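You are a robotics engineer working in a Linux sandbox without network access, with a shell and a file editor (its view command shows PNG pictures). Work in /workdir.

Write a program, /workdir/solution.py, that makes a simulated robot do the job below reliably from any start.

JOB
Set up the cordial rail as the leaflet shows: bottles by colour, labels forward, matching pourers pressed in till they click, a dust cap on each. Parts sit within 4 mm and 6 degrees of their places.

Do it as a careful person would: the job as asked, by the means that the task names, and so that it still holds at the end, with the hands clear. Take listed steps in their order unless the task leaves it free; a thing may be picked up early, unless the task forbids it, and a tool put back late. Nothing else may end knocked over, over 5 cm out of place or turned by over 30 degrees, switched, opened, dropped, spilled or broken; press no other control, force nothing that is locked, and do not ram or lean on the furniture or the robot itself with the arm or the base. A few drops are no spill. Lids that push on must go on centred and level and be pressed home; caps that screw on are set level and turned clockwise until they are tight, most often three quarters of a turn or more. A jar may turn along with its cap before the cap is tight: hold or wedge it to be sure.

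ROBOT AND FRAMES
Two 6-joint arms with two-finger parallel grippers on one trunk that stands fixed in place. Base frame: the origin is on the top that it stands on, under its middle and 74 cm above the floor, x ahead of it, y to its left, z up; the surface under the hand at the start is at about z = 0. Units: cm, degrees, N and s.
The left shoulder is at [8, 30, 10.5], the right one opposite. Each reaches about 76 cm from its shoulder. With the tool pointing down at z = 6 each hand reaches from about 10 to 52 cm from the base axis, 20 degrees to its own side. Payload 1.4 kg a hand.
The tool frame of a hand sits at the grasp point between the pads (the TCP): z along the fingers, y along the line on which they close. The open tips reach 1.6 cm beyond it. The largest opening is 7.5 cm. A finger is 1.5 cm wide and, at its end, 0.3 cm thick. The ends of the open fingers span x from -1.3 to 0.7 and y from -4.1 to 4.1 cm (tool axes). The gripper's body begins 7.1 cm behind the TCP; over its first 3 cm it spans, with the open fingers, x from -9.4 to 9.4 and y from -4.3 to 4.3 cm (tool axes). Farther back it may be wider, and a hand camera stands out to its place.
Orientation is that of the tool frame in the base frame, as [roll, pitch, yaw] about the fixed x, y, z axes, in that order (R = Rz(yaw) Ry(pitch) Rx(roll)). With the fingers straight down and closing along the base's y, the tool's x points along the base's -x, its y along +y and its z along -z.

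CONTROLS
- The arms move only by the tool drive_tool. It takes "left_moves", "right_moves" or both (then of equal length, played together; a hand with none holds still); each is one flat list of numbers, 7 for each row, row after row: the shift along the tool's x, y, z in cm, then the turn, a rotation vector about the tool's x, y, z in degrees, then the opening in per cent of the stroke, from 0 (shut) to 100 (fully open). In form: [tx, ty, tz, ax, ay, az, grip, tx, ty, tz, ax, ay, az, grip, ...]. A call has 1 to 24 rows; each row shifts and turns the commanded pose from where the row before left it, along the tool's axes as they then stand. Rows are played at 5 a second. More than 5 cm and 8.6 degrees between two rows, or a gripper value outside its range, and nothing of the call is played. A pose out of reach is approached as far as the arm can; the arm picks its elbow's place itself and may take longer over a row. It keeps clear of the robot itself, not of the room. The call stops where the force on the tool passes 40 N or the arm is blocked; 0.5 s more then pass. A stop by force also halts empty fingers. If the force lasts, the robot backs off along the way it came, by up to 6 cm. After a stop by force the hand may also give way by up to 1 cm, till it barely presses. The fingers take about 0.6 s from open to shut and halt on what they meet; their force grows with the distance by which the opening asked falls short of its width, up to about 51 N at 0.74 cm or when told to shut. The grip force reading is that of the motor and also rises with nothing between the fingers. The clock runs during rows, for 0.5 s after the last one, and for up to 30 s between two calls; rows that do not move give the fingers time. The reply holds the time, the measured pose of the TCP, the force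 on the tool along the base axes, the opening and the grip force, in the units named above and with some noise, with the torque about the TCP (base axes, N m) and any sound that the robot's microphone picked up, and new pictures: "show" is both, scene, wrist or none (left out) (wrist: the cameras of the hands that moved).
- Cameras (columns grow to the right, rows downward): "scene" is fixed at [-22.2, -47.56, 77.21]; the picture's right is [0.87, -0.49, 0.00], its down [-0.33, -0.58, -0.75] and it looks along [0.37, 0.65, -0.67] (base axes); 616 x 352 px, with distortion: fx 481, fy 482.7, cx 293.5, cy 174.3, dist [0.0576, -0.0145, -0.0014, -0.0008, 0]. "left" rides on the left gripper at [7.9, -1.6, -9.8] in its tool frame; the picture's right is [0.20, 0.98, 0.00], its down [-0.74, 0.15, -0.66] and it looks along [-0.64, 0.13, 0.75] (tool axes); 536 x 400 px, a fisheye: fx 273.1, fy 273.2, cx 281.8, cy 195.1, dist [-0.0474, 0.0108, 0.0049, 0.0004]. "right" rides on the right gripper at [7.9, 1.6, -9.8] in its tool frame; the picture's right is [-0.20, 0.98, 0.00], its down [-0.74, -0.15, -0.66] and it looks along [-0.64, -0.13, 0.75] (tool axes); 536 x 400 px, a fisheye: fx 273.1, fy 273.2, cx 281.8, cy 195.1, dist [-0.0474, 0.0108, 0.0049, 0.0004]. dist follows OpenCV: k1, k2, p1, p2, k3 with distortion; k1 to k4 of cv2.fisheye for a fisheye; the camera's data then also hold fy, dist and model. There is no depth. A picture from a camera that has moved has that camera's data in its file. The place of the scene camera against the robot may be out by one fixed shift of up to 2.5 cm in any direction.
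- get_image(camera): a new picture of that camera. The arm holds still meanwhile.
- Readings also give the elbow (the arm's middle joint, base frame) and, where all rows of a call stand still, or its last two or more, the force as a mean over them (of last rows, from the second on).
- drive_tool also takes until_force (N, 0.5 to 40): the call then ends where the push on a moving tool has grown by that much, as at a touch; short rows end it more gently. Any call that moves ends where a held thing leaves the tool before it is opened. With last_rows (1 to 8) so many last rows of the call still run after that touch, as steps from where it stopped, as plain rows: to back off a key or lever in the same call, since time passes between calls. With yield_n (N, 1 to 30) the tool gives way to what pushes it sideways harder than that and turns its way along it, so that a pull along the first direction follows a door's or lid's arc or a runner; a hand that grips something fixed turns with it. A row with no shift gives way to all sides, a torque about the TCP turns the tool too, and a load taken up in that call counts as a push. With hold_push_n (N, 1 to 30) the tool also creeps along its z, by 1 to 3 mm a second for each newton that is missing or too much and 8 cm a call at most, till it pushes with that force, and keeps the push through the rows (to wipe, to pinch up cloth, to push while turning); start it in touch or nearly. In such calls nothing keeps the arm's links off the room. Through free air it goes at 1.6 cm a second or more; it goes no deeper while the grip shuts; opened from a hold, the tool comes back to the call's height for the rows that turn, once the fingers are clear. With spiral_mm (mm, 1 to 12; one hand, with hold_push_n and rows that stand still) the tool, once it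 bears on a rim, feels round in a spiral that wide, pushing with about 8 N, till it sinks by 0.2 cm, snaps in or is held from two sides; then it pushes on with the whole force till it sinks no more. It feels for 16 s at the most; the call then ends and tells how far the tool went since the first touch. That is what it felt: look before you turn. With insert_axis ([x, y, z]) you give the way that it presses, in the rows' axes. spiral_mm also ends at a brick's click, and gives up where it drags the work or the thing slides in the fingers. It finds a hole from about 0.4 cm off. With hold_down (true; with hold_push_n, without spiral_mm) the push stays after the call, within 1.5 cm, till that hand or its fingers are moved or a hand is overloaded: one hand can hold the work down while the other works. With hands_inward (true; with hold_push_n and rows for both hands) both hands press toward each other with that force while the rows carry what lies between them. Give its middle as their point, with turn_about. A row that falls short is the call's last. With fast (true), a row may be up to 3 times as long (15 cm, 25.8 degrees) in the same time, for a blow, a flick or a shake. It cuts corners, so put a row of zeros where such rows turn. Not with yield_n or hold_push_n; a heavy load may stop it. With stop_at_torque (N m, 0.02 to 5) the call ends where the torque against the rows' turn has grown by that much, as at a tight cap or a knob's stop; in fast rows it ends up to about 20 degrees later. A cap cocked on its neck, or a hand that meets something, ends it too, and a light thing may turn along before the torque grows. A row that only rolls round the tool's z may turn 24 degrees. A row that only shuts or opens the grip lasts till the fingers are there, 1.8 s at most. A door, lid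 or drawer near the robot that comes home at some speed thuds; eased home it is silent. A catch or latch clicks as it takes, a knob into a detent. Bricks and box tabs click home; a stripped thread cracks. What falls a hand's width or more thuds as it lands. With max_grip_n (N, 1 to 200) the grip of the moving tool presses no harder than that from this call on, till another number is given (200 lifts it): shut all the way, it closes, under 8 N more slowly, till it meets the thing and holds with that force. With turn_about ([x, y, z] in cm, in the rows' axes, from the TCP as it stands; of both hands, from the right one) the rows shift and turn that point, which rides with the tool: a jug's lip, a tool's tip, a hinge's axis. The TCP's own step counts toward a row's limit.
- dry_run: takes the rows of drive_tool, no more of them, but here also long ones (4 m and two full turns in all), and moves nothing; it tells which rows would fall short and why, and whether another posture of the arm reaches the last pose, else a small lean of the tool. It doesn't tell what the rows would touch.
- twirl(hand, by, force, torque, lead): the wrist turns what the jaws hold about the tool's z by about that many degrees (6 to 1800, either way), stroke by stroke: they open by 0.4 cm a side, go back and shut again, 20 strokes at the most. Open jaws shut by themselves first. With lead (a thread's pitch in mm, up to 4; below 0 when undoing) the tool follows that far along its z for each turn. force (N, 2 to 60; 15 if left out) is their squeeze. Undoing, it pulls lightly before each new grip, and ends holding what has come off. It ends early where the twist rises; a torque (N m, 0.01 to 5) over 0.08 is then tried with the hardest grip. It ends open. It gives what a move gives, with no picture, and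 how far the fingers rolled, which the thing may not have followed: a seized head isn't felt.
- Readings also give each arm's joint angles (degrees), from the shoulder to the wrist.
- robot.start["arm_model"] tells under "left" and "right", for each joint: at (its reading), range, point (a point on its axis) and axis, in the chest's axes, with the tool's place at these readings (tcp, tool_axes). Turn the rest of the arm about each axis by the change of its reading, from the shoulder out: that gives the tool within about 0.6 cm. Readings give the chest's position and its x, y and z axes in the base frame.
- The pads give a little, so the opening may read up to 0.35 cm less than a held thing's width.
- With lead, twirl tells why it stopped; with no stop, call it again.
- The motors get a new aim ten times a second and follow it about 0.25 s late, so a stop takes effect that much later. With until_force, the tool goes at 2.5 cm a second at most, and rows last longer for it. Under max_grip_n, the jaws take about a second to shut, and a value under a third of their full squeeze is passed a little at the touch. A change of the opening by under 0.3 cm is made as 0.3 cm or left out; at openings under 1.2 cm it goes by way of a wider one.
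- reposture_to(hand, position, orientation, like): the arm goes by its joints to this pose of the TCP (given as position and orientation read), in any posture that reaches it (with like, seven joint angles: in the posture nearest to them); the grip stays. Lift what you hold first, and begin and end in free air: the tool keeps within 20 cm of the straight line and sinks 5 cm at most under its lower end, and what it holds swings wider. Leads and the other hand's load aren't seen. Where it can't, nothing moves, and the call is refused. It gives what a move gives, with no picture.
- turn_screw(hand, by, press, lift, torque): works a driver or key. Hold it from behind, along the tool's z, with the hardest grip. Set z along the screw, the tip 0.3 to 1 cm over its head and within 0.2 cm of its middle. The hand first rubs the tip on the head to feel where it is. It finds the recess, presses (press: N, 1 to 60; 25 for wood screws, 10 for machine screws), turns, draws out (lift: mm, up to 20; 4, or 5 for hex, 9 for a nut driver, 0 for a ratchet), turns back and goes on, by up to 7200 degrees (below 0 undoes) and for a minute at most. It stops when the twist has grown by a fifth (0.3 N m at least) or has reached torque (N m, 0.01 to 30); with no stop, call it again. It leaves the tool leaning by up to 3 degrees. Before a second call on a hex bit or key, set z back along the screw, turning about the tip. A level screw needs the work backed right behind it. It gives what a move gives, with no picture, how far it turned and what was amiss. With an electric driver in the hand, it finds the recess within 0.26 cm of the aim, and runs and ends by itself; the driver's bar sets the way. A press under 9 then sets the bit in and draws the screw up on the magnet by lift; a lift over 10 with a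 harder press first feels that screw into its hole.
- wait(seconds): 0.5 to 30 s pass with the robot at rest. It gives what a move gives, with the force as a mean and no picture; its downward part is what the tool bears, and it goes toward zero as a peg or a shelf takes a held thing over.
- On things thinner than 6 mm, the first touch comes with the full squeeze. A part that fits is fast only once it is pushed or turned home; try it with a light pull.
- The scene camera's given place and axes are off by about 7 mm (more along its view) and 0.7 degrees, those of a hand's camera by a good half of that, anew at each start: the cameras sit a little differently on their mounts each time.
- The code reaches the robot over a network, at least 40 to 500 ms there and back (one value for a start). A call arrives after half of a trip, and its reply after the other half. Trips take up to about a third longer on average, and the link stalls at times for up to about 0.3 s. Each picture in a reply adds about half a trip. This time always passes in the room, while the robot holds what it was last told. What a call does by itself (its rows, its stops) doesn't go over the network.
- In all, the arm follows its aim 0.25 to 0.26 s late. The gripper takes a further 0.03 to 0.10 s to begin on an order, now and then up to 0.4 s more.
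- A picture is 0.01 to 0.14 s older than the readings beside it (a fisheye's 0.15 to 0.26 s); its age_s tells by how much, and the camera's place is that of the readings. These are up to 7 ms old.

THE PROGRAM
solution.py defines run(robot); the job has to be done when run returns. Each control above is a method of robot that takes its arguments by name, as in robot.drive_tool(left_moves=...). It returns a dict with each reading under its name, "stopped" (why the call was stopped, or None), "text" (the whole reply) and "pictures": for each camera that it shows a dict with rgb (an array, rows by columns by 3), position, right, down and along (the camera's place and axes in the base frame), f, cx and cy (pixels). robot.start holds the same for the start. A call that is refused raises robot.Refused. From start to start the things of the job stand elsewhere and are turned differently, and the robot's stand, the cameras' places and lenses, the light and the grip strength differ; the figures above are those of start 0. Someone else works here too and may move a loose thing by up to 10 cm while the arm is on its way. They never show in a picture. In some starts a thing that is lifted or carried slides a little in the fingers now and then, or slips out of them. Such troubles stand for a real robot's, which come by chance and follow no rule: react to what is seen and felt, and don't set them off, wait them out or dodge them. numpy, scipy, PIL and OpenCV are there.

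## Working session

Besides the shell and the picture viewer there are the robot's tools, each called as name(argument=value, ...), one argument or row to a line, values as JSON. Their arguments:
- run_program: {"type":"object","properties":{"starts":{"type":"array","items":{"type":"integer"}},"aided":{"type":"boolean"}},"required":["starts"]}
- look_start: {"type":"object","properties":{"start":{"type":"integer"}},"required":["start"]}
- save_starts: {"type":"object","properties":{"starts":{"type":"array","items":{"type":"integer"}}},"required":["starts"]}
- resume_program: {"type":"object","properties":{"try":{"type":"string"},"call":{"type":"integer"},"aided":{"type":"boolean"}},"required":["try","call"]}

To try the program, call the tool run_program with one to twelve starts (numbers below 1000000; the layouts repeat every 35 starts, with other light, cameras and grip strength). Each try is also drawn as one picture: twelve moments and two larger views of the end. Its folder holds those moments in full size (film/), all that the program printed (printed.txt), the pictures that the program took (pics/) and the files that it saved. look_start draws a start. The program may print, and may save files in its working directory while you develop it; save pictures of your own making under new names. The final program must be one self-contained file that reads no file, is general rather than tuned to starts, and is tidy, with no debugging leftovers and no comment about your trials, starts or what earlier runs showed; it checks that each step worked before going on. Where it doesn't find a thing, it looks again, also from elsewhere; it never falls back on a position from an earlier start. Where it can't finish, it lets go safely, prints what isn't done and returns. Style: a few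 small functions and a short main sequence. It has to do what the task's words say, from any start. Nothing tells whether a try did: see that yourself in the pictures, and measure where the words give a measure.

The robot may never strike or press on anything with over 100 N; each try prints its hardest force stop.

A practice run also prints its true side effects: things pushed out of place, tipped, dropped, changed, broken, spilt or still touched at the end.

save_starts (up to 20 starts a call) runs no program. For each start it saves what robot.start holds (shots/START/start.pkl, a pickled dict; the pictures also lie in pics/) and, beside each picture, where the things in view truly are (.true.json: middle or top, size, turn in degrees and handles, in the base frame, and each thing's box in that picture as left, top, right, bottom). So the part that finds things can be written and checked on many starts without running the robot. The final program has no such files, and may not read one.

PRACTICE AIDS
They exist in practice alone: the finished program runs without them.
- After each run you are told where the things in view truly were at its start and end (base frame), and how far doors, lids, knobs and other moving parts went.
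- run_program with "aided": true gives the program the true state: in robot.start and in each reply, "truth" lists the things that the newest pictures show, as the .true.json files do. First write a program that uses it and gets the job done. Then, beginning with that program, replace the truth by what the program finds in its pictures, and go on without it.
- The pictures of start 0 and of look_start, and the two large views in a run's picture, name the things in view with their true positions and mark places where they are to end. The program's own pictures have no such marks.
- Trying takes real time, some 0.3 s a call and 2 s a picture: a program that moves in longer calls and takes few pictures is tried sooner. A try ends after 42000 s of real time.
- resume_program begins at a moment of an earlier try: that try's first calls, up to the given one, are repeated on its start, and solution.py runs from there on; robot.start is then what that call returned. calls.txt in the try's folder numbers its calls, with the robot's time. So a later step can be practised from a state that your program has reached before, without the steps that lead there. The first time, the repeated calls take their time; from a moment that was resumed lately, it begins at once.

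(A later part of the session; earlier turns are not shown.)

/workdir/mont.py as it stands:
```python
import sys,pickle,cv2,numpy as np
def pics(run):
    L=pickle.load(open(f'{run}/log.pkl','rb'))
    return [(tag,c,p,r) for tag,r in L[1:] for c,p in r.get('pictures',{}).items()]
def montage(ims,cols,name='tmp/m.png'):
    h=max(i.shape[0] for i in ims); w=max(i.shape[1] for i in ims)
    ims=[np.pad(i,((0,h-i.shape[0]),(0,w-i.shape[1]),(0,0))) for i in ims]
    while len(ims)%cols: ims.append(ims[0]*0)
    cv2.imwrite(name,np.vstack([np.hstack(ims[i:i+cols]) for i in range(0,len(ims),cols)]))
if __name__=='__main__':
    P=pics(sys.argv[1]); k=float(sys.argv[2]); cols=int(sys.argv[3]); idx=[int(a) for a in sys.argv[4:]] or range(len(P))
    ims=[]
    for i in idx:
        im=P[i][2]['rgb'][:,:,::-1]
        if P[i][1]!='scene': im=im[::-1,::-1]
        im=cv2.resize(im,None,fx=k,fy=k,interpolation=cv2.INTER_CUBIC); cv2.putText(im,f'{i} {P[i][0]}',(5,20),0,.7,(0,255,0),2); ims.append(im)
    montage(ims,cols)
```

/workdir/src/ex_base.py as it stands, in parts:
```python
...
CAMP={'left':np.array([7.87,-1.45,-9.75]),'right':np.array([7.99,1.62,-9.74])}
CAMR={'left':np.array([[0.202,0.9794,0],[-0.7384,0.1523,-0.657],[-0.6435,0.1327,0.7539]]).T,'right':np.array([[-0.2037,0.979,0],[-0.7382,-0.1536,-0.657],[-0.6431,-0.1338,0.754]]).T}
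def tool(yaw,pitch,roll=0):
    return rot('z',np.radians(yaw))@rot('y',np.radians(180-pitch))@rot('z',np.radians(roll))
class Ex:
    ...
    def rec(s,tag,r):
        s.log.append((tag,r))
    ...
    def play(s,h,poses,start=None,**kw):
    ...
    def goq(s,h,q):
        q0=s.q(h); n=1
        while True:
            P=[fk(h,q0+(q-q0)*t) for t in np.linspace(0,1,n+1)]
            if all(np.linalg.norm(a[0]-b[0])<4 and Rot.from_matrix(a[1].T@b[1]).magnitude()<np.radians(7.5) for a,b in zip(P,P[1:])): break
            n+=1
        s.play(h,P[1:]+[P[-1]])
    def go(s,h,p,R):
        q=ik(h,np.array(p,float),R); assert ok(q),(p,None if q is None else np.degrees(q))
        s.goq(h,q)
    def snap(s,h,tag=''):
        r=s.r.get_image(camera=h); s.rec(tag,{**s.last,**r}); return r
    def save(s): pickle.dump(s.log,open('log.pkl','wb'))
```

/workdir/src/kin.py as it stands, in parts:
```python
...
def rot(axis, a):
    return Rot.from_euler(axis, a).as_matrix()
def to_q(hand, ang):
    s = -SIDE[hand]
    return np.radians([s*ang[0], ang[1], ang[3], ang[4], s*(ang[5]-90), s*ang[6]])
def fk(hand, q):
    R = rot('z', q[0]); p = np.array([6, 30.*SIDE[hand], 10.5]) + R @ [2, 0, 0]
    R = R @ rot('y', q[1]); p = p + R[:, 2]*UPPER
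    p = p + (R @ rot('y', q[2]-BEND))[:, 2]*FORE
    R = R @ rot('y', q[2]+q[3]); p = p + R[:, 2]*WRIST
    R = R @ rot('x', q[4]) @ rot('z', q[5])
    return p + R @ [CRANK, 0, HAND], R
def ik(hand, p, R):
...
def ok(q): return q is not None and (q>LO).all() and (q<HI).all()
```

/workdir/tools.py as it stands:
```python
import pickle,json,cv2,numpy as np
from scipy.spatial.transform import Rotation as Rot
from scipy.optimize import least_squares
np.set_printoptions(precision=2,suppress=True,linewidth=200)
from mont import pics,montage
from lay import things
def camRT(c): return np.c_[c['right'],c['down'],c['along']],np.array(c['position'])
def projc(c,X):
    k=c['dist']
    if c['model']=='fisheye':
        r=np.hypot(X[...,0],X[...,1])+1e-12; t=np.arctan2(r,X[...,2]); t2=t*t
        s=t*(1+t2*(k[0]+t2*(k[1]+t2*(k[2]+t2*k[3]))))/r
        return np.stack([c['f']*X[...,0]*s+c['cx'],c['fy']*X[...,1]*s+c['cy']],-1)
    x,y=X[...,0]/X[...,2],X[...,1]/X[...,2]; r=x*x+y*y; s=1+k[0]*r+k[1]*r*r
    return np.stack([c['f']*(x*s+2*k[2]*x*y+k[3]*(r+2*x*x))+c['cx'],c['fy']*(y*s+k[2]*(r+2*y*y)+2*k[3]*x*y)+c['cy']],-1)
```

View /workdir/tmp/m.png

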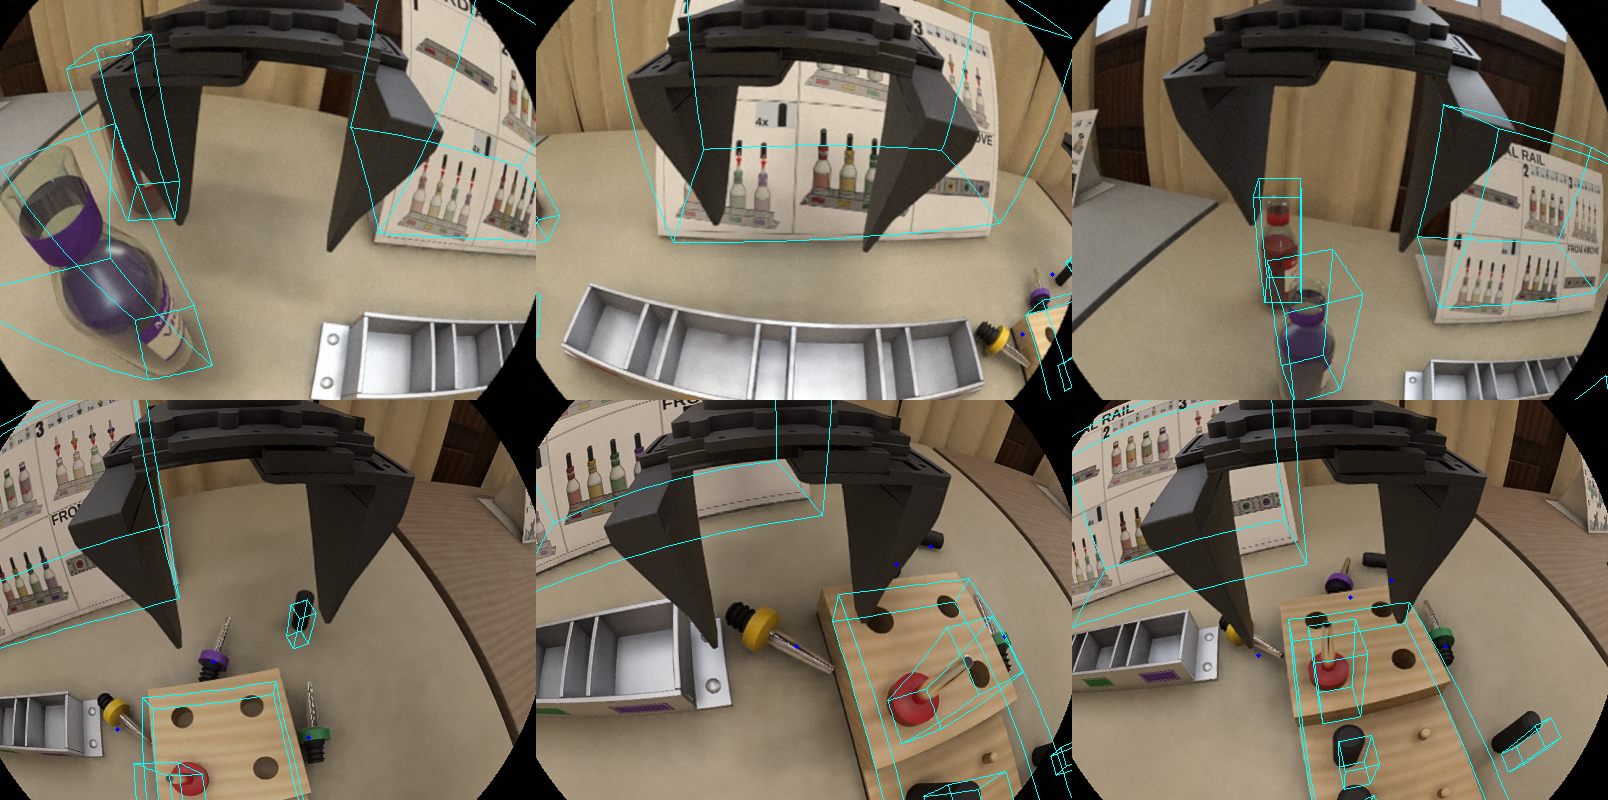

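```bash
cd /workdir; cat > src/ex2.py <<'E'
def look_pose(h,eye,at,roll=0):
    a=np.subtract(at,eye).astype(float); a/=np.linalg.norm(a)
    r=np.cross([0,0,1.],a); r/=np.linalg.norm(r); d=np.cross(a,r)
    R=np.c_[r,d,a]@rot('z',np.radians(roll))@CAMR[h].T
    R=Rot.from_matrix(R).as_matrix()
    return eye-R@CAMP[h],R
def plan():
    rng=np.random.default_rng(1); h='right'; Q=[]
    q0=ik(h,*look_pose(h,np.array([22,-24,24.]),[45,-12,2],0)); assert ok(q0)
    Q.append(q0)
    for j in range(6):
        for d in (6,0,-6,0):
            q=q0.copy(); q[j]+=np.radians(d); Q.append(q)
    while len(Q)<65:
        eye=rng.uniform([8,-50,15],[42,-8,42]); at=rng.uniform([38,-25,0],[55,0,12])
        p,R=look_pose(h,eye,at,rng.uniform(-60,60)); q=ik(h,p,R)
        if ok(q) and abs(q[3])<1.45 and p[2]>13 and p[0]<44 and p[1]<-4: Q.append(q)
    return Q
def run(robot):
    e=Ex(robot)
    try:
        for q in plan():
            e.goq('right',q); e.last=robot.wait(seconds=0.5); e.snap('right',q)
    finally: e.save()
E
cat src/kin.py src/ex_base.py src/ex2.py > solution.py; sed -i 's/^        print(h,.t.,/        0 and print(h,"t",/' solution.py; python3 -c "
from solution import *
print(np.degrees(plan()[0]))"
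```

```text
[ 25.23453344   0.28192995  96.48656953  74.60202957  -0.34777115
 -14.04570939]
```

run_program(
  starts=[2,37,72],
  aided=true,
)

```text
start 2: the program ran to its end; ended at 243 s after 198 calls; force stops 0; side effects: none; picture: runs/006_start2/film.png
truly, at the start (base frame, cm): cherry cordial bottle middle [47.6, 41.9, 8.3], turned 17.0 degrees; black dust cap middle [23.9, -22.4, 3.4], turned -92.0 degrees; lemon cordial bottle middle [22.6, 11.3, 8.3], turned -112.0 degrees; black dust cap middle [43.7, -36.0, 2.6], turned 9.0 degrees; mint cordial bottle middle [19.7, 35.7, 8.3], turned -81.0 degrees; black dust cap middle [20.3, -21.8, 3.4], turned -80.0 degrees; violet cordial bottle middle [34.2, 34.7, 8.3], turned 32.0 degrees; black dust cap middle [20.3, -35.1, 2.6], turned 85.0 degrees; red pourer middle [29.9, -22.6, 4.8], turned -92.0 degrees; yellow pourer middle [36.1, -16.6, 1.5], turned -135.0 degrees; green pourer middle [32.7, -33.6, 1.5], turned -12.0 degrees; purple pourer middle [42.1, -26.8, 1.5], turned -18.0 degrees; pourer holder middle [27.3, -25.5, 1.5], turned -92.0 degrees; leaflet middle [60.1, -1.5, 13.3], turned -84.0 degrees
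truly, at the end (base frame, cm): cherry cordial bottle middle [47.6, 41.9, 8.3], turned 17.0 degrees; black dust cap middle [23.9, -22.4, 3.4], turned -92.0 degrees; lemon cordial bottle middle [22.6, 11.3, 8.3], turned -112.0 degrees; mint cordial bottle middle [19.7, 35.7, 8.3], turned -81.0 degrees; black dust cap middle [20.3, -21.8, 3.4], turned -80.0 degrees; violet cordial bottle middle [34.2, 34.7, 8.3], turned 32.0 degrees; black dust cap middle [20.3, -35.1, 2.6], turned 85.0 degrees; red pourer middle [29.9, -22.6, 4.8], turned -92.0 degrees; yellow pourer middle [36.1, -16.6, 1.5], turned -135.0 degrees; green pourer middle [32.7, -33.6, 1.5], turned -12.0 degrees; purple pourer middle [42.1, -26.8, 1.5], turned -18.0 degrees; pourer holder middle [27.3, -25.5, 1.5], turned -92.0 degrees; leaflet middle [60.1, -1.5, 13.3], turned -84.0 degrees

start 37: the program ran to its end; ended at 285 s after 198 calls; force stops 0; side effects: none; picture: runs/006_start37/film.png
truly, at the start (base frame, cm): cherry cordial bottle middle [47.6, 41.9, 8.3], turned 17.0 degrees; black dust cap middle [23.9, -22.4, 3.4], turned -92.0 degrees; lemon cordial bottle middle [22.6, 11.3, 8.3], turned -112.0 degrees; black dust cap middle [43.7, -36.0, 2.6], turned 9.0 degrees; mint cordial bottle middle [19.7, 35.7, 8.3], turned -81.0 degrees; black dust cap middle [20.3, -21.8, 3.4], turned -80.0 degrees; violet cordial bottle middle [34.2, 34.7, 8.3], turned 32.0 degrees; black dust cap middle [20.3, -35.1, 2.6], turned 85.0 degrees; red pourer middle [29.9, -22.6, 4.8], turned -92.0 degrees; yellow pourer middle [36.1, -16.6, 1.5], turned -135.0 degrees; green pourer middle [32.7, -33.6, 1.5], turned -12.0 degrees; purple pourer middle [42.1, -26.8, 1.5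], turned -18.0 degrees; pourer holder middle [27.3, -25.5, 1.5], turned -92.0 degrees; leaflet middle [60.1, -1.5, 13.3], turned -84.0 degrees
truly, at the end (base frame, cm): cherry cordial bottle middle [47.6, 41.9, 8.3], turned 17.0 degrees; black dust cap middle [23.9, -22.4, 3.4], turned -92.0 degrees; lemon cordial bottle middle [22.6, 11.3, 8.3], turned -112.0 degrees; black dust cap middle [43.7, -36.0, 2.6], turned 9.0 degrees; mint cordial bottle middle [19.7, 35.7, 8.3], turned -81.0 degrees; black dust cap middle [20.3, -21.8, 3.4], turned -80.0 degrees; violet cordial bottle middle [34.2, 34.7, 8.3], turned 32.0 degrees; black dust cap middle [20.3, -35.1, 2.6], turned 85.0 degrees; red pourer middle [29.9, -22.6, 4.8], turned -92.0 degrees; yellow pourer middle [36.1, -16.6, 1.5], turned -135.0 degrees; green pourer middle [32.7, -33.6, 1.5], turned -12.0 degrees; purple pourer middle [42.1, -26.8, 1.5], turned -18.0 degrees; pourer holder middle [27.3, -25.5, 1.5], turned -92.0 degrees; leaflet middle [60.1, -1.5, 13.3], turned -84.0 degrees

start 72: the program ran to its end; ended at 236 s after 198 calls; force stops 0; side effects: none; picture: runs/006_start72/film.png
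truly, at the start (base frame, cm): cherry cordial bottle middle [47.6, 41.9, 8.3], turned 17.0 degrees; black dust cap middle [23.9, -22.4, 3.4], turned -92.0 degrees; lemon cordial bottle middle [22.6, 11.3, 8.3], turned -112.0 degrees; black dust cap middle [43.7, -36.0, 2.6], turned 9.0 degrees; mint cordial bottle middle [19.7, 35.7, 8.3], turned -81.0 degrees; black dust cap middle [20.3, -21.8, 3.4], turned -80.0 degrees; violet cordial bottle middle [34.2, 34.7, 8.3], turned 32.0 degrees; black dust cap middle [20.3, -35.1, 2.6], turned 85.0 degrees; red pourer middle [29.9, -22.6, 4.8], turned -92.0 degrees; yellow pourer middle [36.1, -16.6, 1.5], turned -135.0 degrees; green pourer middle [32.7, -33.6, 1.5], turned -12.0 degrees; purple pourer middle [42.1, -26.8, 1.5], turned -18.0 degrees; pourer holder middle [27.3, -25.5, 1.5], turned -92.0 degrees; leaflet middle [60.1, -1.5, 13.3], turned -84.0 degrees
truly, at the end (base frame, cm): cherry cordial bottle middle [47.6, 41.9, 8.3], turned 17.0 degrees; black dust cap middle [23.9, -22.4, 3.4], turned -92.0 degrees; lemon cordial bottle middle [22.6, 11.3, 8.3], turned -112.0 degrees; black dust cap middle [43.7, -36.0, 2.6], turned 9.0 degrees; mint cordial bottle middle [19.7, 35.7, 8.3], turned -81.0 degrees; black dust cap middle [20.3, -21.8, 3.4], turned -80.0 degrees; violet cordial bottle middle [34.2, 34.7, 8.3], turned 32.0 degrees; black dust cap middle [20.3, -35.1, 2.6], turned 85.0 degrees; red pourer middle [29.9, -22.6, 4.8], turned -92.0 degrees; yellow pourer middle [36.1, -16.6, 1.5], turned -135.0 degrees; green pourer middle [32.7, -33.6, 1.5], turned -12.0 degrees; purple pourer middle [42.1, -26.8, 1.5], turned -18.0 degrees; pourer holder middle [27.3, -25.5, 1.5], turned -92.0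 degrees; leaflet middle [60.1, -1.5, 13.3], turned -84.0 degrees
```

```bash
cd /workdir; cat >> tools.py <<'E'
exec(open('/workdir/src/kin.py').read()); exec(open('/workdir/src/ex_base.py').read())
def raysc(c,u):
    x=(u[...,0]-c['cx'])/c['f']; y=(u[...,1]-c['cy'])/c['fy']; k=c['dist']
    d=np.hypot(x,y)+1e-12; t=d.copy()
    for _ in range(8):
        t2=t*t; t=d/(1+t2*(k[0]+t2*(k[1]+t2*(k[2]+t2*k[3]))))
    return np.stack([x/d*np.sin(t),y/d*np.sin(t),np.cos(t)],-1)
E
cat > sfm.py <<'E'
from tools import *
import sys, scipy.sparse as sp
from scipy.sparse.csgraph import connected_components
def skew(v):
    S=np.zeros(v.shape+(3,)); S[...,0,1]=-v[...,2];S[...,0,2]=v[...,1];S[...,1,0]=v[...,2];S[...,1,2]=-v[...,0];S[...,2,0]=-v[...,1];S[...,2,1]=v[...,0]; return S
def sfm(C):
    n=len(C); G=np.array([cv2.cvtColor(c['rgb'],cv2.COLOR_RGB2GRAY) for c in C])
    mask=(np.percentile(G,75,axis=0)>95).astype(np.uint8); mask=cv2.morphologyEx(mask,cv2.MORPH_OPEN,np.ones((25,25)));mask=cv2.erode(mask,np.ones((9,9)))
    sift=cv2.SIFT_create(contrastThreshold=0.015,enable_precise_upscale=True); F=[]
    for c,g in zip(C,G):
        k,d=sift.detectAndCompute(g,mask); u=np.array([a.pt for a in k]); d=np.sqrt(d/d.sum(1,keepdims=True)); F.append((u,raysc(c,u),d))
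    off=np.cumsum([0]+[len(f[0]) for f in F]); E=[]
    R=np.array([Rot.from_matrix(camRT(c)[0]).as_matrix() for c in C]); T=np.array([camRT(c)[1] for c in C]); R0=R.copy(); T0=T.copy()
    for i in range(n):
        for j in range(i):
            S=F[i][2]@F[j][2].T; b=S.argmax(1); s=np.sort(S,1)[:,-2:]; D=np.sqrt(np.maximum(2-2*s,0)); a=np.where((D[:,1]<.7*D[:,0])&(S.argmax(0)[b]==np.arange(len(b))))[0]; b=b[a]
            if len(a)<20: continue
            x=F[i][1][a]; y=F[j][1][b]
            _,m=cv2.findEssentialMat(x[:,:2]/x[:,2:],y[:,:2]/y[:,2:],np.eye(3),cv2.RANSAC,.999,.004)
            m=m.ravel()>0
            if m.sum()>=18: E.append(np.c_[a[m]+off[i],b[m]+off[j]])
    E=np.vstack(E); _,lab=connected_components(sp.coo_matrix((np.ones(len(E)),(E[:,0],E[:,1])),shape=(off[-1],)*2),directed=False)
    cam=np.repeat(np.arange(n),np.diff(off)); ray=np.vstack([f[1] for f in F]); U=np.vstack([f[0] for f in F])
    keep=np.bincount(lab)[lab]>=4; cam,ray,U=cam[keep],ray[keep],U[keep]; _,pt=np.unique(lab[keep],return_inverse=True); m=pt.max()+1
    w=np.einsum('nij,nj->ni',R[cam],ray); A=np.eye(3)-w[:,:,None]*w[:,None,:]*(1-3e-3); H=np.zeros((m,3,3)); g=np.zeros((m,3)); np.add.at(H,pt,A); np.add.at(g,pt,np.einsum('nij,nj->ni',A,T[cam]+35*w)); X=np.linalg.solve(H,g[...,None])[...,0]
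    for it,sc in enumerate([30]*5+[10]*5+[3]*6+[1]*8+[.5]*10):
        Y=np.einsum('nji,nj->ni',R[cam],X[pt]-T[cam]); d=np.linalg.norm(Y,axis=1); y=Y/d[:,None]; r=(y-ray)*273; e=np.linalg.norm(r,axis=1); W=1/(1+(e/sc)**2)**(1 if it<24 else 2)
        Pj=(np.eye(3)-y[:,:,None]*y[:,None,:])/d[:,None,None]*273; Jx=Pj@R[cam].transpose(0,2,1); Jc=np.concatenate([Pj@skew(Y),-Jx],2)
        V=np.tile(np.eye(3)*.01,(m,1,1)); np.add.at(V,pt,W[:,None,None]*Jx.transpose(0,2,1)@Jx); gx=np.zeros((m,3)); np.add.at(gx,pt,W[:,None]*np.einsum('nij,ni->nj',Jx,r))
        Uu=np.zeros((n,6,6)); np.add.at(Uu,cam,W[:,None,None]*Jc.transpose(0,2,1)@Jc); gc=np.zeros((n,6)); np.add.at(gc,cam,W[:,None]*np.einsum('nij,ni->nj',Jc,r))
        pw=np.array([1/.06**2]*3+[1.]*3)*sc**2*.3; Uu+=np.diag(pw); gc+=pw*np.c_[Rot.from_matrix(R0.transpose(0,2,1)@R).as_rotvec(),T-T0]
        Wm=np.zeros((m,n,6,3)); np.add.at(Wm,(pt,cam),W[:,None,None]*Jc.transpose(0,2,1)@Jx); Wm=Wm.reshape(m,6*n,3); Vi=np.linalg.inv(V); WV=Wm@Vi
        from scipy.linalg import block_diag
        S=block_diag(*Uu)-np.tensordot(WV,Wm,((0,2),(0,2))); dc=-np.linalg.solve(S,gc.ravel()-np.einsum('mij,mj->i',WV,gx)); dx=-np.einsum('mij,mj->mi',Vi,gx+np.einsum('mij,i->mj',Wm,dc)); dc=dc.reshape(n,6)
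        R=R@Rot.from_rotvec(dc[:,:3]).as_matrix(); T=T+dc[:,3:]; X=X+np.clip(dx,-15,15)
    print('pts',m,'obs',len(e),'med',np.median(e),'inl',np.bincount(cam,e<1,n).astype(int))
    return dict(R=R,T=T,X=X,cam=cam,pt=pt,U=U,e=e)
if __name__=='__main__':
    for run in sys.argv[1:]:
        pickle.dump(sfm([p[2] for p in pics(run)]),open(run+'/sfm.pkl','wb'))
E
time python3 sfm.py runs/006_start2 runs/006_start37 runs/006_start72
```

```text
pts 1433 obs 21763 med 0.5539592716545911 inl [325 252 286 224 340 211 286 265 343 206 302 253 312 209 324 253 308 247 297 277 310 244 316 280 306 121 147 141 209 113 160 140 130 101 170  60 101  57 171 152 106 202 174 132 217 131 275 210 103
 186 112 114 110 144 110 175  78 178 140 207 104  93 147 105 184]
pts 1660 obs 26429 med 0.6451357502919257 inl [338 270 345 228 358 238 387 336 385 224 316 348 378 264 340 303 375 282 367 349 368 312 362 307 365 177 142 160 291 126 180 156 152 116 213  83 122  94 217 196 101 226 218 134 272 169 346 232 148
 293 188 140 117 184 141 222 112 173 128 275 128  92 185 130 188]
pts 1441 obs 21786 med 0.4959267331846807 inl [317 254 345 205 336 211 336 299 364 213 293 290 335 244 339 272 382 271 346 300 354 286 343 274 356 139 136 106 202 116 141 122 123  97 159  64 108  61 184 172 109 203 187 119 241 111 260 183 127
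 200 120 130  91 138 141 150  70 154 116 204  97 101 137 107 172]
real	2m25.275s
user	4m35.367s
sys	0m2.475s
```

```bash
cd /workdir; cat > fitk.py <<'E'
from tools import *
import sys
def load(run):
    P=pics(run); S=pickle.load(open(run+'/sfm.pkl','rb')); h=P[0][1]
    CR=Rot.from_matrix(CAMR[h]).as_matrix()
    Q=np.array([to_q(h,p[3][h+'_joint angles']) for p in P])
    return P,S,h,CR,Q
if __name__=='__main__':
  for run in sys.argv[1:]:
    P,S,h,CR,Q=load(run); Qc=np.array([p[0] for p in P])
    def qtrue(x):
        G=Rot.from_rotvec(x[:3]).as_matrix(); M=CR@Rot.from_rotvec(x[7:10]).as_matrix(); out=[]
        for R,T in zip(S['R'],S['T']):
            Rt=G@R@M.T; out.append(ik(h,G@T*(1+x[6])+x[3:6]-Rt@(CAMP[h]+x[10:13]),Rt))
        return np.array([o if o is not None else q for o,q in zip(out,Q)])
    f=lambda x:np.r_[np.degrees(qtrue(x)-Q-x[13:]).ravel(),x[7:10]/.007,x[10:13]/.3,x[13:]/.02]
    r=least_squares(f,np.zeros(19),loss='soft_l1'); x=r.x; D=np.degrees(qtrue(x)-Q)
    print(run,'scale',x[6],'mount',np.degrees(x[7:10]),x[10:13],'off',np.degrees(x[13:]),'sd',D.std(0))
    for i in range(len(Q) if run==sys.argv[1] else 25): print(i,np.degrees(Q[i]).round(),'cmd-read',np.degrees(Qc[i]-Q[i]).round(1),'true-read',D[i].round(1))
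E
python3 fitk.py runs/006_start2 | cut -c1-150
```

```text
runs/006_start2 scale -0.0024593016775722254 mount [ 0.17 -0.13 -0.08] [ 0.01  0.14 -0.15] off [-0.    0.32  0.25  4.55 -1.93  0.67] sd [0.37 0.18 0.2
0 [ 25.   1.  95.  76.  -1. -14.] cmd-read [ 0.6 -1.   1.3 -1.   0.5 -0.4] true-read [-0.2  0.4  0.3  4.6 -1.9  0.7]
1 [ 32.   0.  97.  74.  -0. -14.] cmd-read [-0.6 -0.  -0.2  0.1 -0.  -0.1] true-read [-0.2  0.5  0.2  4.6 -1.9  0.7]
2 [ 26.   0.  97.  74.  -0. -14.] cmd-read [-0.5  0.3 -0.6  0.2 -0.   0.3] true-read [ 0.1  0.4  0.2  4.6 -1.9  0.7]
3 [ 19.  -0.  97.  74.  -0. -15.] cmd-read [-0.1  0.5 -0.8  0.2 -0.1  0.6] true-read [ 0.2  0.4  0.2  4.5 -2.   0.7]
4 [ 25.   0.  97.  74.  -0. -14.] cmd-read [ 0.5  0.3 -0.4  0.2 -0.1  0.3] true-read [-0.2  0.4  0.3  4.6 -2.   0.6]
5 [ 25.   6.  96.  74.  -0. -14.] cmd-read [0.4 0.7 0.1 0.2 0.1 0.3] true-read [-0.2  0.4  0.1  4.6 -1.9  0.6]
6 [ 25.   2.  96.  75.  -0. -14.] cmd-read [-0.1 -1.4  0.6 -0.2 -0.   0.2] true-read [-0.2  0.4  0.2  4.6 -1.9  0.6]
7 [ 26.  -6.  95.  75.  -0. -14.] cmd-read [-0.4  0.5  1.3 -0.6 -0.2 -0.3] true-read [-0.3  0.4  0.2  4.6 -1.9  0.5]
8 [ 25.  -0.  96.  75.  -0. -14.] cmd-read [-0.2  0.8  0.1 -0.1 -0.  -0.1] true-read [-0.1  0.4  0.2  4.7 -1.9  0.6]
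9 [ 25.   0. 102.  75.  -0. -14.] cmd-read [-0.2  0.1  0.3 -0.1  0.2 -0.1] true-read [-0.   0.4  0.1  4.6 -1.8  0.7]
10 [ 25.   0.  98.  75.  -0. -14.] cmd-read [-0.1 -0.  -1.8  0.   0.1 -0.1] true-read [-0.   0.4  0.2  4.6 -1.8  0.6]
11 [ 25.   0.  90.  74.  -0. -14.] cmd-read [ 0.  -0.1  0.1  0.1 -0.1 -0. ] true-read [ 0.   0.3  0.2  4.7 -1.8  0.7]
12 [ 25.   0.  95.  75.  -0. -14.] cmd-read [ 0.  -0.   1.9  0.  -0.  -0. ] true-read [ 0.1  0.4  0.1  4.6 -1.8  0.7]
13 [ 25.   0.  97.  80.  -0. -14.] cmd-read [-0.1 -0.  -0.2  0.7  0.2 -0. ] true-read [-0.   0.4  0.1  4.4 -1.9  0.7]
14 [ 25.   0.  97.  76.  -0. -14.] cmd-read [-0.1 -0.  -0.2 -1.2  0.1 -0. ] true-read [-0.   0.4  0.1  4.7 -1.8  0.7]
15 [ 25.   0.  97.  69.  -0. -14.] cmd-read [ 0.  -0.  -0.2 -0.2 -0.1 -0. ] true-read [ 0.   0.3  0.1  4.7 -1.8  0.7]
16 [ 25.   0.  97.  73.  -0. -14.] cmd-read [ 0.  -0.  -0.1  1.3 -0.  -0. ] true-read [ 0.1  0.3  0.2  4.6 -1.8  0.7]
17 [ 25.   0.  97.  75.   5. -14.] cmd-read [-0.1 -0.  -0.1 -0.2  0.8 -0. ] true-read [-0.   0.4  0.2  4.5 -2.   0.7]
18 [ 25.   0.  97.  75.   1. -14.] cmd-read [ 0.  -0.  -0.1  0.  -1.   0.1] true-read [ 0.1  0.4  0.2  4.7 -1.8  0.8]
19 [ 25.   0.  97.  75.  -6. -14.] cmd-read [-0.1  0.1 -0.2  0.  -0.2 -0. ] true-read [-0.   0.4  0.1  4.6 -1.8  0.7]
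20 [ 25.   0.  97.  75.  -2. -14.] cmd-read [ 0.1 -0.  -0.1 -0.1  1.3  0.3] true-read [ 0.2  0.3  0.3  4.5 -2.   0.8]
21 [25.  0. 97. 75. -0. -9.] cmd-read [ 0.  -0.  -0.1 -0.1 -0.   1.2] true-read [ 0.1  0.4  0.2  4.7 -2.   0.7]
22 [ 25.   0.  97.  75.  -0. -13.] cmd-read [ 0.  -0.  -0.1 -0.1 -0.  -1.1] true-read [ 0.1  0.4  0.1  4.7 -2.   0.7]
23 [ 25.   0.  97.  75.  -0. -20.] cmd-read [-0.1 -0.  -0.1 -0.1 -0.  -0.1] true-read [-0.   0.3  0.2  4.6 -2.   0.8]
24 [ 25.   0.  96.  75.  -0. -16.] cmd-read [ 0.  -0.  -0.  -0.2 -0.   1.5] true-read [ 0.1  0.4  0.2  4.6 -2.   0.6]
25 [ 23. -10. 119.  32.  -2.  50.] cmd-read [-0.4 -0.9  1.7 -0.8 -1.2  0.1] true-read [ 0.2  0.5  0.2  4.6 -1.8  0.7]
26 [45. -6. 90. 79.  2. 44.] cmd-read [ 0.7  1.7 -1.9  1.3  0.9 -0.7] true-read [ 0.1  0.5 -0.2  4.9 -1.8  1. ]
27 [ 13. -16.  87.  80.   9. -88.] cmd-read [-1.7 -1.1  0.5 -0.2 -0.3 -0.9] true-read [ 0.1  0.1  0.6  4.5 -2.2  0.7]
28 [ 42.   3.  83.  80.  28. -87.] cmd-read [ 0.6  1.5 -1.1  0.2 -0.2  0.1] true-read [-0.1  0.1  0.4  4.5 -2.   0.7]
29 [ 42. -12. 122.  54.  44. -24.] cmd-read [-0.1 -1.2  1.6 -0.3  0.2  1.6] true-read [-0.1  0.3  0.4  4.  -2.2 -0. ]
30 [ 54. -42. 127.  68.  30.  -8.] cmd-read [-0.5  0.8 -0.1  0.7 -2.4 -1.1] true-read [-0.3  0.1  0.4  4.3 -1.8  0.4]
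31 [ 50. -21. 118.  69.  29.  25.] cmd-read [-1.1  0.4 -2.4  0.3  1.1  0. ] true-read [ 0.2  0.2  0.5  4.3 -2.   0.5]
32 [ 33. -66. 152.  40.  28. -65.] cmd-read [-0.8 -1.1  1.7 -0.7 -1.9 -1.1] true-read [-0.7 -0.3  0.3  4.1 -2.8  0.1]
33 [-10.   0. 100.  66. -35.  93.] cmd-read [-0.4  0.5 -1.5  1.  -0.9  0.7] true-read [ 0.2 -0.   0.6  4.2 -1.9  0.9]
34 [ 22.   4.  80.  81.  -3. -32.] cmd-read [ 1.4 -0.   0.6 -0.   1.7 -0.5] true-read [-0.2  0.3  0.1  4.8 -2.   0.6]
35 [ -14.    6.   81.   82.  -18. -106.] cmd-read [-1.   0.1  2.4 -0.1 -1.3 -0.4] true-read [ 0.1  0.4  0.3  4.6 -2.   0.6]
36 [-12.  18.  86.  83. -38.  70.] cmd-read [ 0.5  0.1 -0.2 -0.3 -0.4  1.3] true-read [-0.2 -0.1  0.8  3.7 -2.   0.7]
37 [ -4.   1.  77.  82.   2. -94.] cmd-read [ 0.6 -2.9  0.3 -2.1  1.8 -1. ] true-read [-0.5  0.1  0.8  4.3 -2.3  0.6]
38 [ 43.  20.  74.  67.  31. -24.] cmd-read [-0.5  1.9 -1.9  0.8 -1.1  1.5] true-read [-0.1  0.3  0.4  4.6 -2.   0.5]
39 [ 23. -10.  99.  77. -14. -24.] cmd-read [-1.6 -0.4  0.3  2.7 -1.6 -2.4] true-read [ 0.1  0.4  0.2  4.7 -1.8  0.6]
40 [ 20.   1.  95.  68.  12. -51.] cmd-read [ 0.1  1.4 -2.1 -1.1  1.6 -0.1] true-read [ 0.2  0.5 -0.1  4.9 -2.1  0.7]
41 [  1.  -3. 110.  62. -31. -17.] cmd-read [-0.4 -2.   2.3  0.1 -1.6  0.9] true-read [ 0.3  0.3  0.3  4.5 -1.7  0.8]
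42 [ 40.  -9. 108.  49.  -3.  30.] cmd-read [ 0.4 -0.2 -0.5 -0.9  0.7 -0.2] true-read [-0.   0.4  0.2  4.9 -1.9  0.7]
43 [ 15.  21.  77.  61. -38.   8.] cmd-read [ 0.3  2.4 -0.8  1.9 -0.1 -1.5] true-read [-0.   0.4  0.3  4.7 -1.7  0.7]
44 [ 22. -15. 120.  33. -24.  31.] cmd-read [ 1.  -1.4  1.7 -1.3  2.2  1.1] true-read [-0.2  0.4  0.2  4.7 -1.9  0.6]
45 [  8. -46. 126.  72.   1. -40.] cmd-read [-2.2  1.2 -0.2  0.7 -0.6 -2.5] true-read [ 0.5  0.1  0.4  4.3 -2.   1.1]
46 [ 16. -17. 112.  58. -16.  10.] cmd-read [ 1.   0.4 -2.2 -0.9 -1.   1. ] true-read [-0.2  0.2  0.4  4.6 -1.9  0.6]
47 [  7.  -3.  89.  80.  -6. -16.] cmd-read [-0.8  0.1  0.4  0.3  1.4 -0.8] true-read [ 0.2  0.3  0.1  4.6 -2.   0.8]
48 [ -16.  -31.  130.   32.  -32. -108.] cmd-read [ 0.  -1.   1.4 -1.  -0.9  0.1] true-read [ 0.4  0.7  0.1  4.5 -1.6  1.1]
49 [ 24. -22. 127.  35. -10. -89.] cmd-read [ 0.4  1.7 -2.7  1.9  0.6  1.5] true-read [-0.5  0.3  0.3  4.6 -2.1  0.4]
50 [  13.  -15.  108.   59.   14. -110.] cmd-read [-0.8 -0.   0.4 -0.6  0.2 -1.4] true-read [ 0.   0.3  0.3  4.5 -2.3  0.6]
51 [ 18.  -7. 106.  63. -12. -46.] cmd-read [ 0.7 -0.   0.3 -0.8 -1.4  1.1] true-read [-0.3  0.4 -0.   4.8 -1.8  0.5]
52 [ 52.   3. 109.  69.  40. -11.] cmd-read [ 0.3  0.3  2.3 -0.2  1.8  0.2] true-read [-0.4  0.3  0.3  4.2 -1.8  0.3]
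53 [ 14. -33. 132.  46. -16.  30.] cmd-read [-1.1 -0.4  0.8 -1.8 -2.7  1.2] true-read [ 0.4  0.3  0.3  4.5 -1.8  0.9]
54 [ -20.  -22.  103.   78.  -24. -101.] cmd-read [ 1.1  0.9 -2.6  1.2  0.7  0.2] true-read [ 0.1  0.2  0.4  4.6 -2.   0.7]
55 [ 28. -33. 112.  75.   4. -20.] cmd-read [ 1.3 -0.5  1.8 -1.   1.3  1.7] true-read [-0.3  0.1  0.4  4.5 -2.2  0.4]
56 [  8.   8.  89.  64.  -4. -66.] cmd-read [-0.2  1.2 -2.1  0.3 -1.  -1.1] true-read [ 0.1  0.2  0.5  4.4 -1.9  0.8]
57 [  9. -35. 123.  63. -22. -56.] cmd-read [ 1.6 -1.1  0.7  0.3  0.7  2.3] true-read [-0.1  0.3  0.3  4.6 -1.9  0.5]
58 [ 70. -41. 140.  64.  51. -11.] cmd-read [ 0.4 -0.5  0.9 -0.1  1.5  0.3] true-read [ 2.4  1.1 -0.8  7.5 -1.9  4. ]
59 [  39.    3.   80.   73.   26. -108.] cmd-read [-0.4  2.5 -2.9  2.2 -1.  -0.6] true-read [ 0.3  0.2  0.4  4.6 -1.8  0.7]
60 [ 14.  18.  80.  71.   2. -44.] cmd-read [-0.5 -0.   0.3 -1.4 -0.9  0.5] true-read [ 0.2  0.4  0.1  4.7 -1.9  0.7]
61 [  1. -43. 124.  72.  -2. -82.] cmd-read [-1.  -0.7  0.5  0.2 -0.2 -2.3] true-read [ 0.2  0.3  0.4  4.4 -2.   0.9]
62 [ 16.   7. 101.  62. -42. -27.] cmd-read [ 0.3  0.7 -1.5 -0.1 -1.1  1.1] true-read [-0.1  0.3  0.3  4.7 -1.7  0.5]
63 [  -6.  -17.  113.   46.  -14. -106.] cmd-read [-1.  -1.5  1.  -0.2  1.2 -1.6] true-read [ 0.1  0.4  0.4  4.4 -2.1  0.9]
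64 [ 30.  -9.  91.  75. -10.  49.] cmd-read [ 0.3  1.4 -2.5  1.6 -0.9  0.5] true-read [-0.1  0.2  0.4  4.5 -1.8  0.7]
```

```bash
cd /workdir; python3 fitk.py runs/006_start2 runs/006_start37 runs/006_start72 | grep -A13 'start[37]' | sed 's/\[.*cmd-read//' | cut -c1-200;  python3 fitk.py runs/006_start2 | head -1
```

```text
runs/006_start37 scale -0.015829373532032308 mount [-0.06 -0.07 -0.04] [-0.44  0.17  0.13] off [-0.    0.25  0.29  4.46 -1.83  0.92] sd [0.34 0.18 0.19 0.35 0.17 0.39]
0  [ 0.3 -1.   1.1 -0.8  0.5 -0.6] true-read [-0.2  0.3  0.3  4.5 -1.8  0.9]
1  [-0.3  0.2 -0.1  0.   0.1 -0.1] true-read [-0.2  0.3  0.3  4.5 -1.9  1. ]
2  [-0.6  0.4 -0.5  0.1 -0.3  0.5] true-read [ 0.3  0.3  0.2  4.5 -1.9  1.1]
3  [ 0.2  0.5 -0.7  0.1 -0.3  0.8] true-read [ 0.2  0.3  0.2  4.5 -1.8  1. ]
4  [ 0.5  0.4 -0.5  0.1 -0.2  0.4] true-read [-0.2  0.4  0.2  4.6 -1.8  0.8]
5  [ 0.3 -0.1  0.8 -0.1 -0.   0.2] true-read [-0.2  0.4  0.2  4.4 -1.7  0.9]
6  [ 0.  -1.1  1.3 -0.4 -0.1 -0. ] true-read [-0.1  0.3  0.2  4.5 -1.7  0.9]
7  [-0.1  0.3  0.8 -0.7  0.2 -0.1] true-read [-0.1  0.3  0.3  4.6 -1.6  1. ]
8  [-0.1  1.1 -0.6  0.1  0.3 -0. ] true-read [-0.3  0.4  0.1  4.7 -1.7  0.9]
9  [-0.3 -0.2  0.6  0.1  0.4 -0.1] true-read [-0.2  0.3  0.2  4.5 -1.8  0.8]
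10  [-0.2 -0.3 -1.7  0.2  0.2 -0. ] true-read [-0.1  0.3  0.2  4.6 -1.9  0.9]
11  [-0.1 -0.4 -0.2  0.2 -0.  -0. ] true-read [-0.1  0.3  0.3  4.6 -1.9  0.9]
12  [-0.2 -0.3  1.7  0.1  0.1 -0. ] true-read [-0.1  0.3  0.3  4.4 -1.9  1. ]
--
runs/006_start72 scale -0.012957214075143598 mount [-0.23 -0.25 -0.08] [-0.33 -0.02 -0.43] off [ 0.    0.32  0.39  4.29 -1.77  0.89] sd [0.35 0.19 0.21 0.35 0.2  0.4 ]
0  [ 0.2 -0.6  0.6 -0.6  0.4 -0.7] true-read [-0.2  0.4  0.3  4.3 -1.8  0.9]
1  [-0.1  0.3 -0.5  0.3  0.1  0.1] true-read [-0.2  0.5  0.3  4.4 -1.8  1. ]
2  [-0.6  0.4 -0.8  0.3 -0.1  0.4] true-read [ 0.2  0.4  0.2  4.4 -1.8  1. ]
3  [-0.1  0.5 -0.5  0.3 -0.2  0.6] true-read [ 0.2  0.3  0.3  4.3 -1.8  0.9]
4  [ 0.8  0.3  0.2  0.2 -0.1  0.3] true-read [-0.2  0.4  0.3  4.4 -1.7  0.8]
5  [ 0.2  0.1  0.2 -0.2  0.1  0.3] true-read [-0.3  0.5  0.1  4.3 -1.7  0.8]
6  [-0.3 -1.3  0.7 -0.4 -0.1 -0. ] true-read [-0.2  0.4  0.3  4.3 -1.8  0.9]
7  [-0.3  0.5  1.2 -0.6 -0.2 -0.3] true-read [-0.1  0.3  0.2  4.5 -1.6  0.8]
8  [-0.1  0.5 -0.2 -0.2 -0.  -0.1] true-read [-0.   0.5  0.2  4.5 -1.6  0.9]
9  [-0.1  0.3  0.4 -0.1  0.1 -0.1] true-read [ 0.   0.5  0.1  4.4 -1.7  0.9]
10  [ 0.  -0.2 -2.1  0.2 -0.  -0.1] true-read [ 0.1  0.4  0.2  4.4 -1.7  0.9]
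11  [ 0.1 -0.3 -0.1  0.2 -0.2 -0. ] true-read [ 0.1  0.4  0.3  4.4 -1.7  1. ]
12  [-0.1 -0.2  2.5  0.  -0.  -0.1] true-read [-0.   0.4  0.2  4.4 -1.6  0.9]
runs/006_start2 scale -0.0024593016775722254 mount [ 0.17 -0.13 -0.08] [ 0.01  0.14 -0.15] off [-0.    0.32  0.25  4.55 -1.93  0.67] sd [0.37 0.18 0.22 0.41 0.18 0.46]
```

```bash
cd /workdir; cat > src/ex3.py <<'E'
def look_pose(h,eye,at,roll=0):
    a=np.subtract(at,eye).astype(float); a/=np.linalg.norm(a)
    r=np.cross([0,0,1.],a); r/=np.linalg.norm(r); d=np.cross(a,r)
    R=np.c_[r,d,a]@rot('z',np.radians(roll))@CAMR[h].T
    R=Rot.from_matrix(R).as_matrix()
    return eye-R@CAMP[h],R
class C(Ex):
    cmd={}
    def sync(s,h,p,R):
        s.last=s.r.reposture_to(hand=h,position=list(map(float,p)),orientation=Rot.from_matrix(R).as_euler('xyz',degrees=True).tolist()); s.cmd[h]=ik(h,np.array(p,float),R); s.note(h,'sync')
    def note(s,h,tag): s.rec((tag,h,s.cmd[h].copy()),s.last)
    def goq(s,h,q,tag='',n=1,still=1,**kw):
        q0=s.cmd[h]
        while True:
            P=[fk(h,q0+(q-q0)*t) for t in np.linspace(0,1,n+1)]
            if all(np.linalg.norm(a[0]-b[0])<4 and Rot.from_matrix(a[1].T@b[1]).magnitude()<np.radians(7.5) for a,b in zip(P,P[1:])): break
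            n+=1
        s.play(h,P[1:]+[P[-1]]*still,start=P[0],**kw); s.cmd[h]=q; s.note(h,tag)
def run(robot):
    e=C(robot); h='right'
    try:
        print(robot.dry_run(right_moves=[0,0,-30,0,0,0,100]))
        print(robot.dry_run(right_moves=[0,0,0,0,0,0,100]))
        e.sync(h,[36,-40,14],tool(-15,10)); print(e.last['text'])
        q0=ik(h,np.array([34,-52,16.]),tool(-38,35)); e.goq(h,q0)
        for j in range(6):
            for d in (5,0,-5,0,.3,.6,.9,1.2,.9,.6,.3,0,-.3,-.6,-.9,-1.2):
                q=q0.copy(); q[j]+=np.radians(d); e.goq(h,q,f'j{j}')
        e.grip[h]=0
        for pitch,yaw in ((10,-38),(45,-38),(40,10)):
            e.goq(h,ik(h,np.array([32,-54,10.]),tool(yaw,pitch)))
            for z in (4,3,2,1.5,1,.5,0,-.5,-1,-2,-3,-4,-3,-2,-1,0,1,2,4,10):
                e.goq(h,ik(h,np.array([32,-54,z]),tool(yaw,pitch)),f'press{pitch}',n=2,still=3)
        e.grip[h]=100
        e.go(h,[34,-40,25],tool(0,35))
        e.play('left',[(np.array([40,29,14.]),tool(0,2)),(np.array([40,29,17.]),tool(0,8)),(np.array([40,29,20.]),tool(0,14)),(np.array([40,29,23.]),tool(0,20)),(np.array([40,29,26.]),tool(0,27))])
        e.sync('left',[40,24,30],tool(-10,45))
        e.go('left',[42,12,33],tool(-27,60))
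        for eye in ([33,-8,33],[20,-8,32],[40,-12,30],[26,-12,42],[28,-20,34]):
            for roll in (0,20,-20,40,-40,60,-60,90,-90):
                q=ik(h,*look_pose(h,np.array(eye,float),[38,14,41],roll))
                if ok(q): e.goq(h,q); e.snap(h,'hand'); break
        e.go(h,[34,-30,25],tool(0,35))
        e.go('left',[34,20,24],tool(30,30))
        for p,y,pi,ro in (([30,26,21],0,20,-40),([36,22,22],20,30,-40),([28,20,20],-20,20,60),([28,38,20],20,20,30)):
            q=ik('left',np.array(p,float),tool(y,pi,ro))
            if ok(q): e.goq('left',q); e.snap('left','b')
        for g in (100,60,30,10,0):
            e.grip[h]=g; e.goq(h,ik(h,np.array([30,-52,8.]),tool(-38,0)),still=4); e.snap(h,'grip')
    finally: e.save()
E
cat src/kin.py src/ex_base.py src/ex3.py > solution.py; sed -i 's/^        print(h,.t.,/        0 and print(h,"t",/' solution.py
```

```text
(no output)
```

run_program(
  starts=[2],
  aided=true,
)

```text
start 2: the program ran to its end; ended at 266 s after 197 calls; force stops 1, the hardest at 40 N; side effects: none; picture: runs/007_start2/film.png
truly, at the start (base frame, cm): cherry cordial bottle middle [47.6, 41.9, 8.3], turned 17.0 degrees; black dust cap middle [23.9, -22.4, 3.4], turned -92.0 degrees; lemon cordial bottle middle [22.6, 11.3, 8.3], turned -112.0 degrees; black dust cap middle [43.7, -36.0, 2.6], turned 9.0 degrees; mint cordial bottle middle [19.7, 35.7, 8.3], turned -81.0 degrees; black dust cap middle [20.3, -21.8, 3.4], turned -80.0 degrees; violet cordial bottle middle [34.2, 34.7, 8.3], turned 32.0 degrees; black dust cap middle [20.3, -35.1, 2.6], turned 85.0 degrees; red pourer middle [29.9, -22.6, 4.8], turned -92.0 degrees; yellow pourer middle [36.1, -16.6, 1.5], turned -135.0 degrees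; green pourer middle [32.7, -33.6, 1.5], turned -12.0 degrees; purple pourer middle [42.1, -26.8, 1.5], turned -18.0 degrees; pourer holder middle [27.3, -25.5, 1.5], turned -92.0 degrees; leaflet middle [60.1, -1.5, 13.3], turned -84.0 degrees
truly, at the end (base frame, cm): cherry cordial bottle middle [47.6, 41.9, 8.3], turned 17.0 degrees; black dust cap middle [23.9, -22.4, 3.4], turned -92.0 degrees; lemon cordial bottle middle [22.6, 11.3, 8.3], turned -112.0 degrees; black dust cap middle [43.7, -36.0, 2.6], turned 9.0 degrees; mint cordial bottle middle [19.7, 35.7, 8.3], turned -81.0 degrees; black dust cap middle [20.3, -21.8, 3.4], turned -80.0 degrees; violet cordial bottle middle [34.2, 34.7, 8.3], turned 32.0 degrees; black dust cap middle [20.3, -35.1, 2.6], turned 85.0 degrees; red pourer middle [29.9, -22.6, 4.8], turned -92.0 degrees; yellow pourer middle [36.1, -16.6, 1.5], turned -135.0 degrees; green pourer middle [32.7, -33.6, 1.5], turned -12.0 degrees; purple pourer middle [42.1, -26.8, 1.5], turned -18.0 degrees; pourer holder middle [27.3, -25.5, 1.5], turned -92.0 degrees; black seal middle [35.0, -93.0, 0.4], turned -90.0 degrees
.8, 6.0]}, {'name': 'lemon cordial bottle', 'centre': [22.6, 11.3, 8.3], 'size': [5.2, 5.2, 16.5], 'yaw': -112.0, 'tilt': 0, 'foot_top_z': [0.0, 16.5]}, {'name': 'black dust cap', 'centre': [43.7, -36.0, 2.6], 'size': [1.8, 1.8, 5.2], 'yaw': 9.0, 'tilt': 0, 'foot_top_z': [0.0, 5.2]}, {'name': 'mint cordial bottle', 'centre': [19.7, 35.7, 8.3], 'size': [5.2, 5.2, 16.5], 'yaw': -81.0, 'tilt': 0, 'foot_top_z': [0.0, 16.5]}, {'name': 'black dust cap', 'centre': [20.3, -21.8, 3.4], 'size': [1.8, 1.8, 5.2], 'yaw': -80.0, 'tilt': 0, 'foot_top_z': [0.8, 6.0]}, {'name': 'violet cordial bottle', 'centre': [34.2, 34.7, 8.3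], 'size': [5.2, 5.2, 16.5], 'yaw': 32.0, 'tilt': 0, 'foot_top_z': [0.0, 16.5]}, {'name': 'black dust cap', 'centre': [20.3, -35.1, 2.6], 'size': [1.8, 1.8, 5.2], 'yaw': 85.0, 'tilt': 0, 'foot_top_z': [0.0, 5.2]}, {'name': 'red pourer', 'centre': [29.9, -22.6, 4.8], 'size': [2.9, 2.9, 7.6], 'yaw': -92.0, 'tilt': 0, 'foot_top_z': [1.0, 8.6]}, {'name': 'yellow pourer', 'centre': [36.1, -16.6, 1.5], 'size': [2.9, 2.9, 7.6], 'yaw': -135.0, 'tilt': 90, 'foot_top_z': [0.0, 2.9]}, {'name': 'green pourer', 'centre': [32.7, -33.6, 1.5], 'size': [2.9, 2.9, 7.6], 'yaw': -12.0, 'tilt': 90, 'foot_top_z': [0.0, 2.9]}, {'name': 'purple pourer', 'centre': [42.1, -26.8, 1.5], 'size': [2.9, 2.9, 7.6], 'yaw': -18.0, 'tilt': 90, 'foot_top_z': [0.0, 2.9]}, {'name': 'pourer holder', 'centre': [27.3, -25.5, 1.5], 'size': [12.0, 22.0, 3.0], 'yaw': -92.0, 'tilt': 0, 'foot_top_z': [0.0, 3.0]}, {'name': 'leaflet', 'centre': [60.1, -1.5, 13.3], 'size': [42.0, 19.3, 26.5], 'yaw': -84.0, 'tilt': 0, 'foot_top_z': [0.0, 26.5]}], 'pictures': {}}
time: 1.3
left_position: [39.61, 29.32, 11.0]
left_orientation: [-179.2, 0.0, -179.9]
left_force: [-0.6, -0.3, -0.1]
left_ft_torque: [-0.02, 0.01, 0.02]
left_finger_gap: 7.49
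left_grasp_force: 0.0
left_joint angles: [0.6, 24.1, 0.0, 78.7, 77.2, 89.2, 0.8]
left_elbow: [18.8, 29.91, 34.58]
right_position: [35.66, -39.79, 14.32]
right_orientation: [-180.0, 8.5, 164.0]
right_force: [1.1, -0.2, 3.2]
right_ft_torque: [0.0, -0.02, -0.04]
right_finger_gap: 7.49
right_grasp_force: 0.1
right_joint angles: [-18.1, 10.7, 0.0, 87.8, 72.9, 89.7, -2.1]
right_elbow: [12.59, -32.09, 36.41]
chest position: [0.0, 0.01, 10.51]
chest axes: [[1.0, -0.0001, 0.0], [0.0001, 1.0, 0.0], [0.0, 0.0, 1.0]]
STOP stopped in row 4 (right hand): the force on the tool passed its limit at 40 N (the readings are from after the stop); the commanded pose is now the measured one
```

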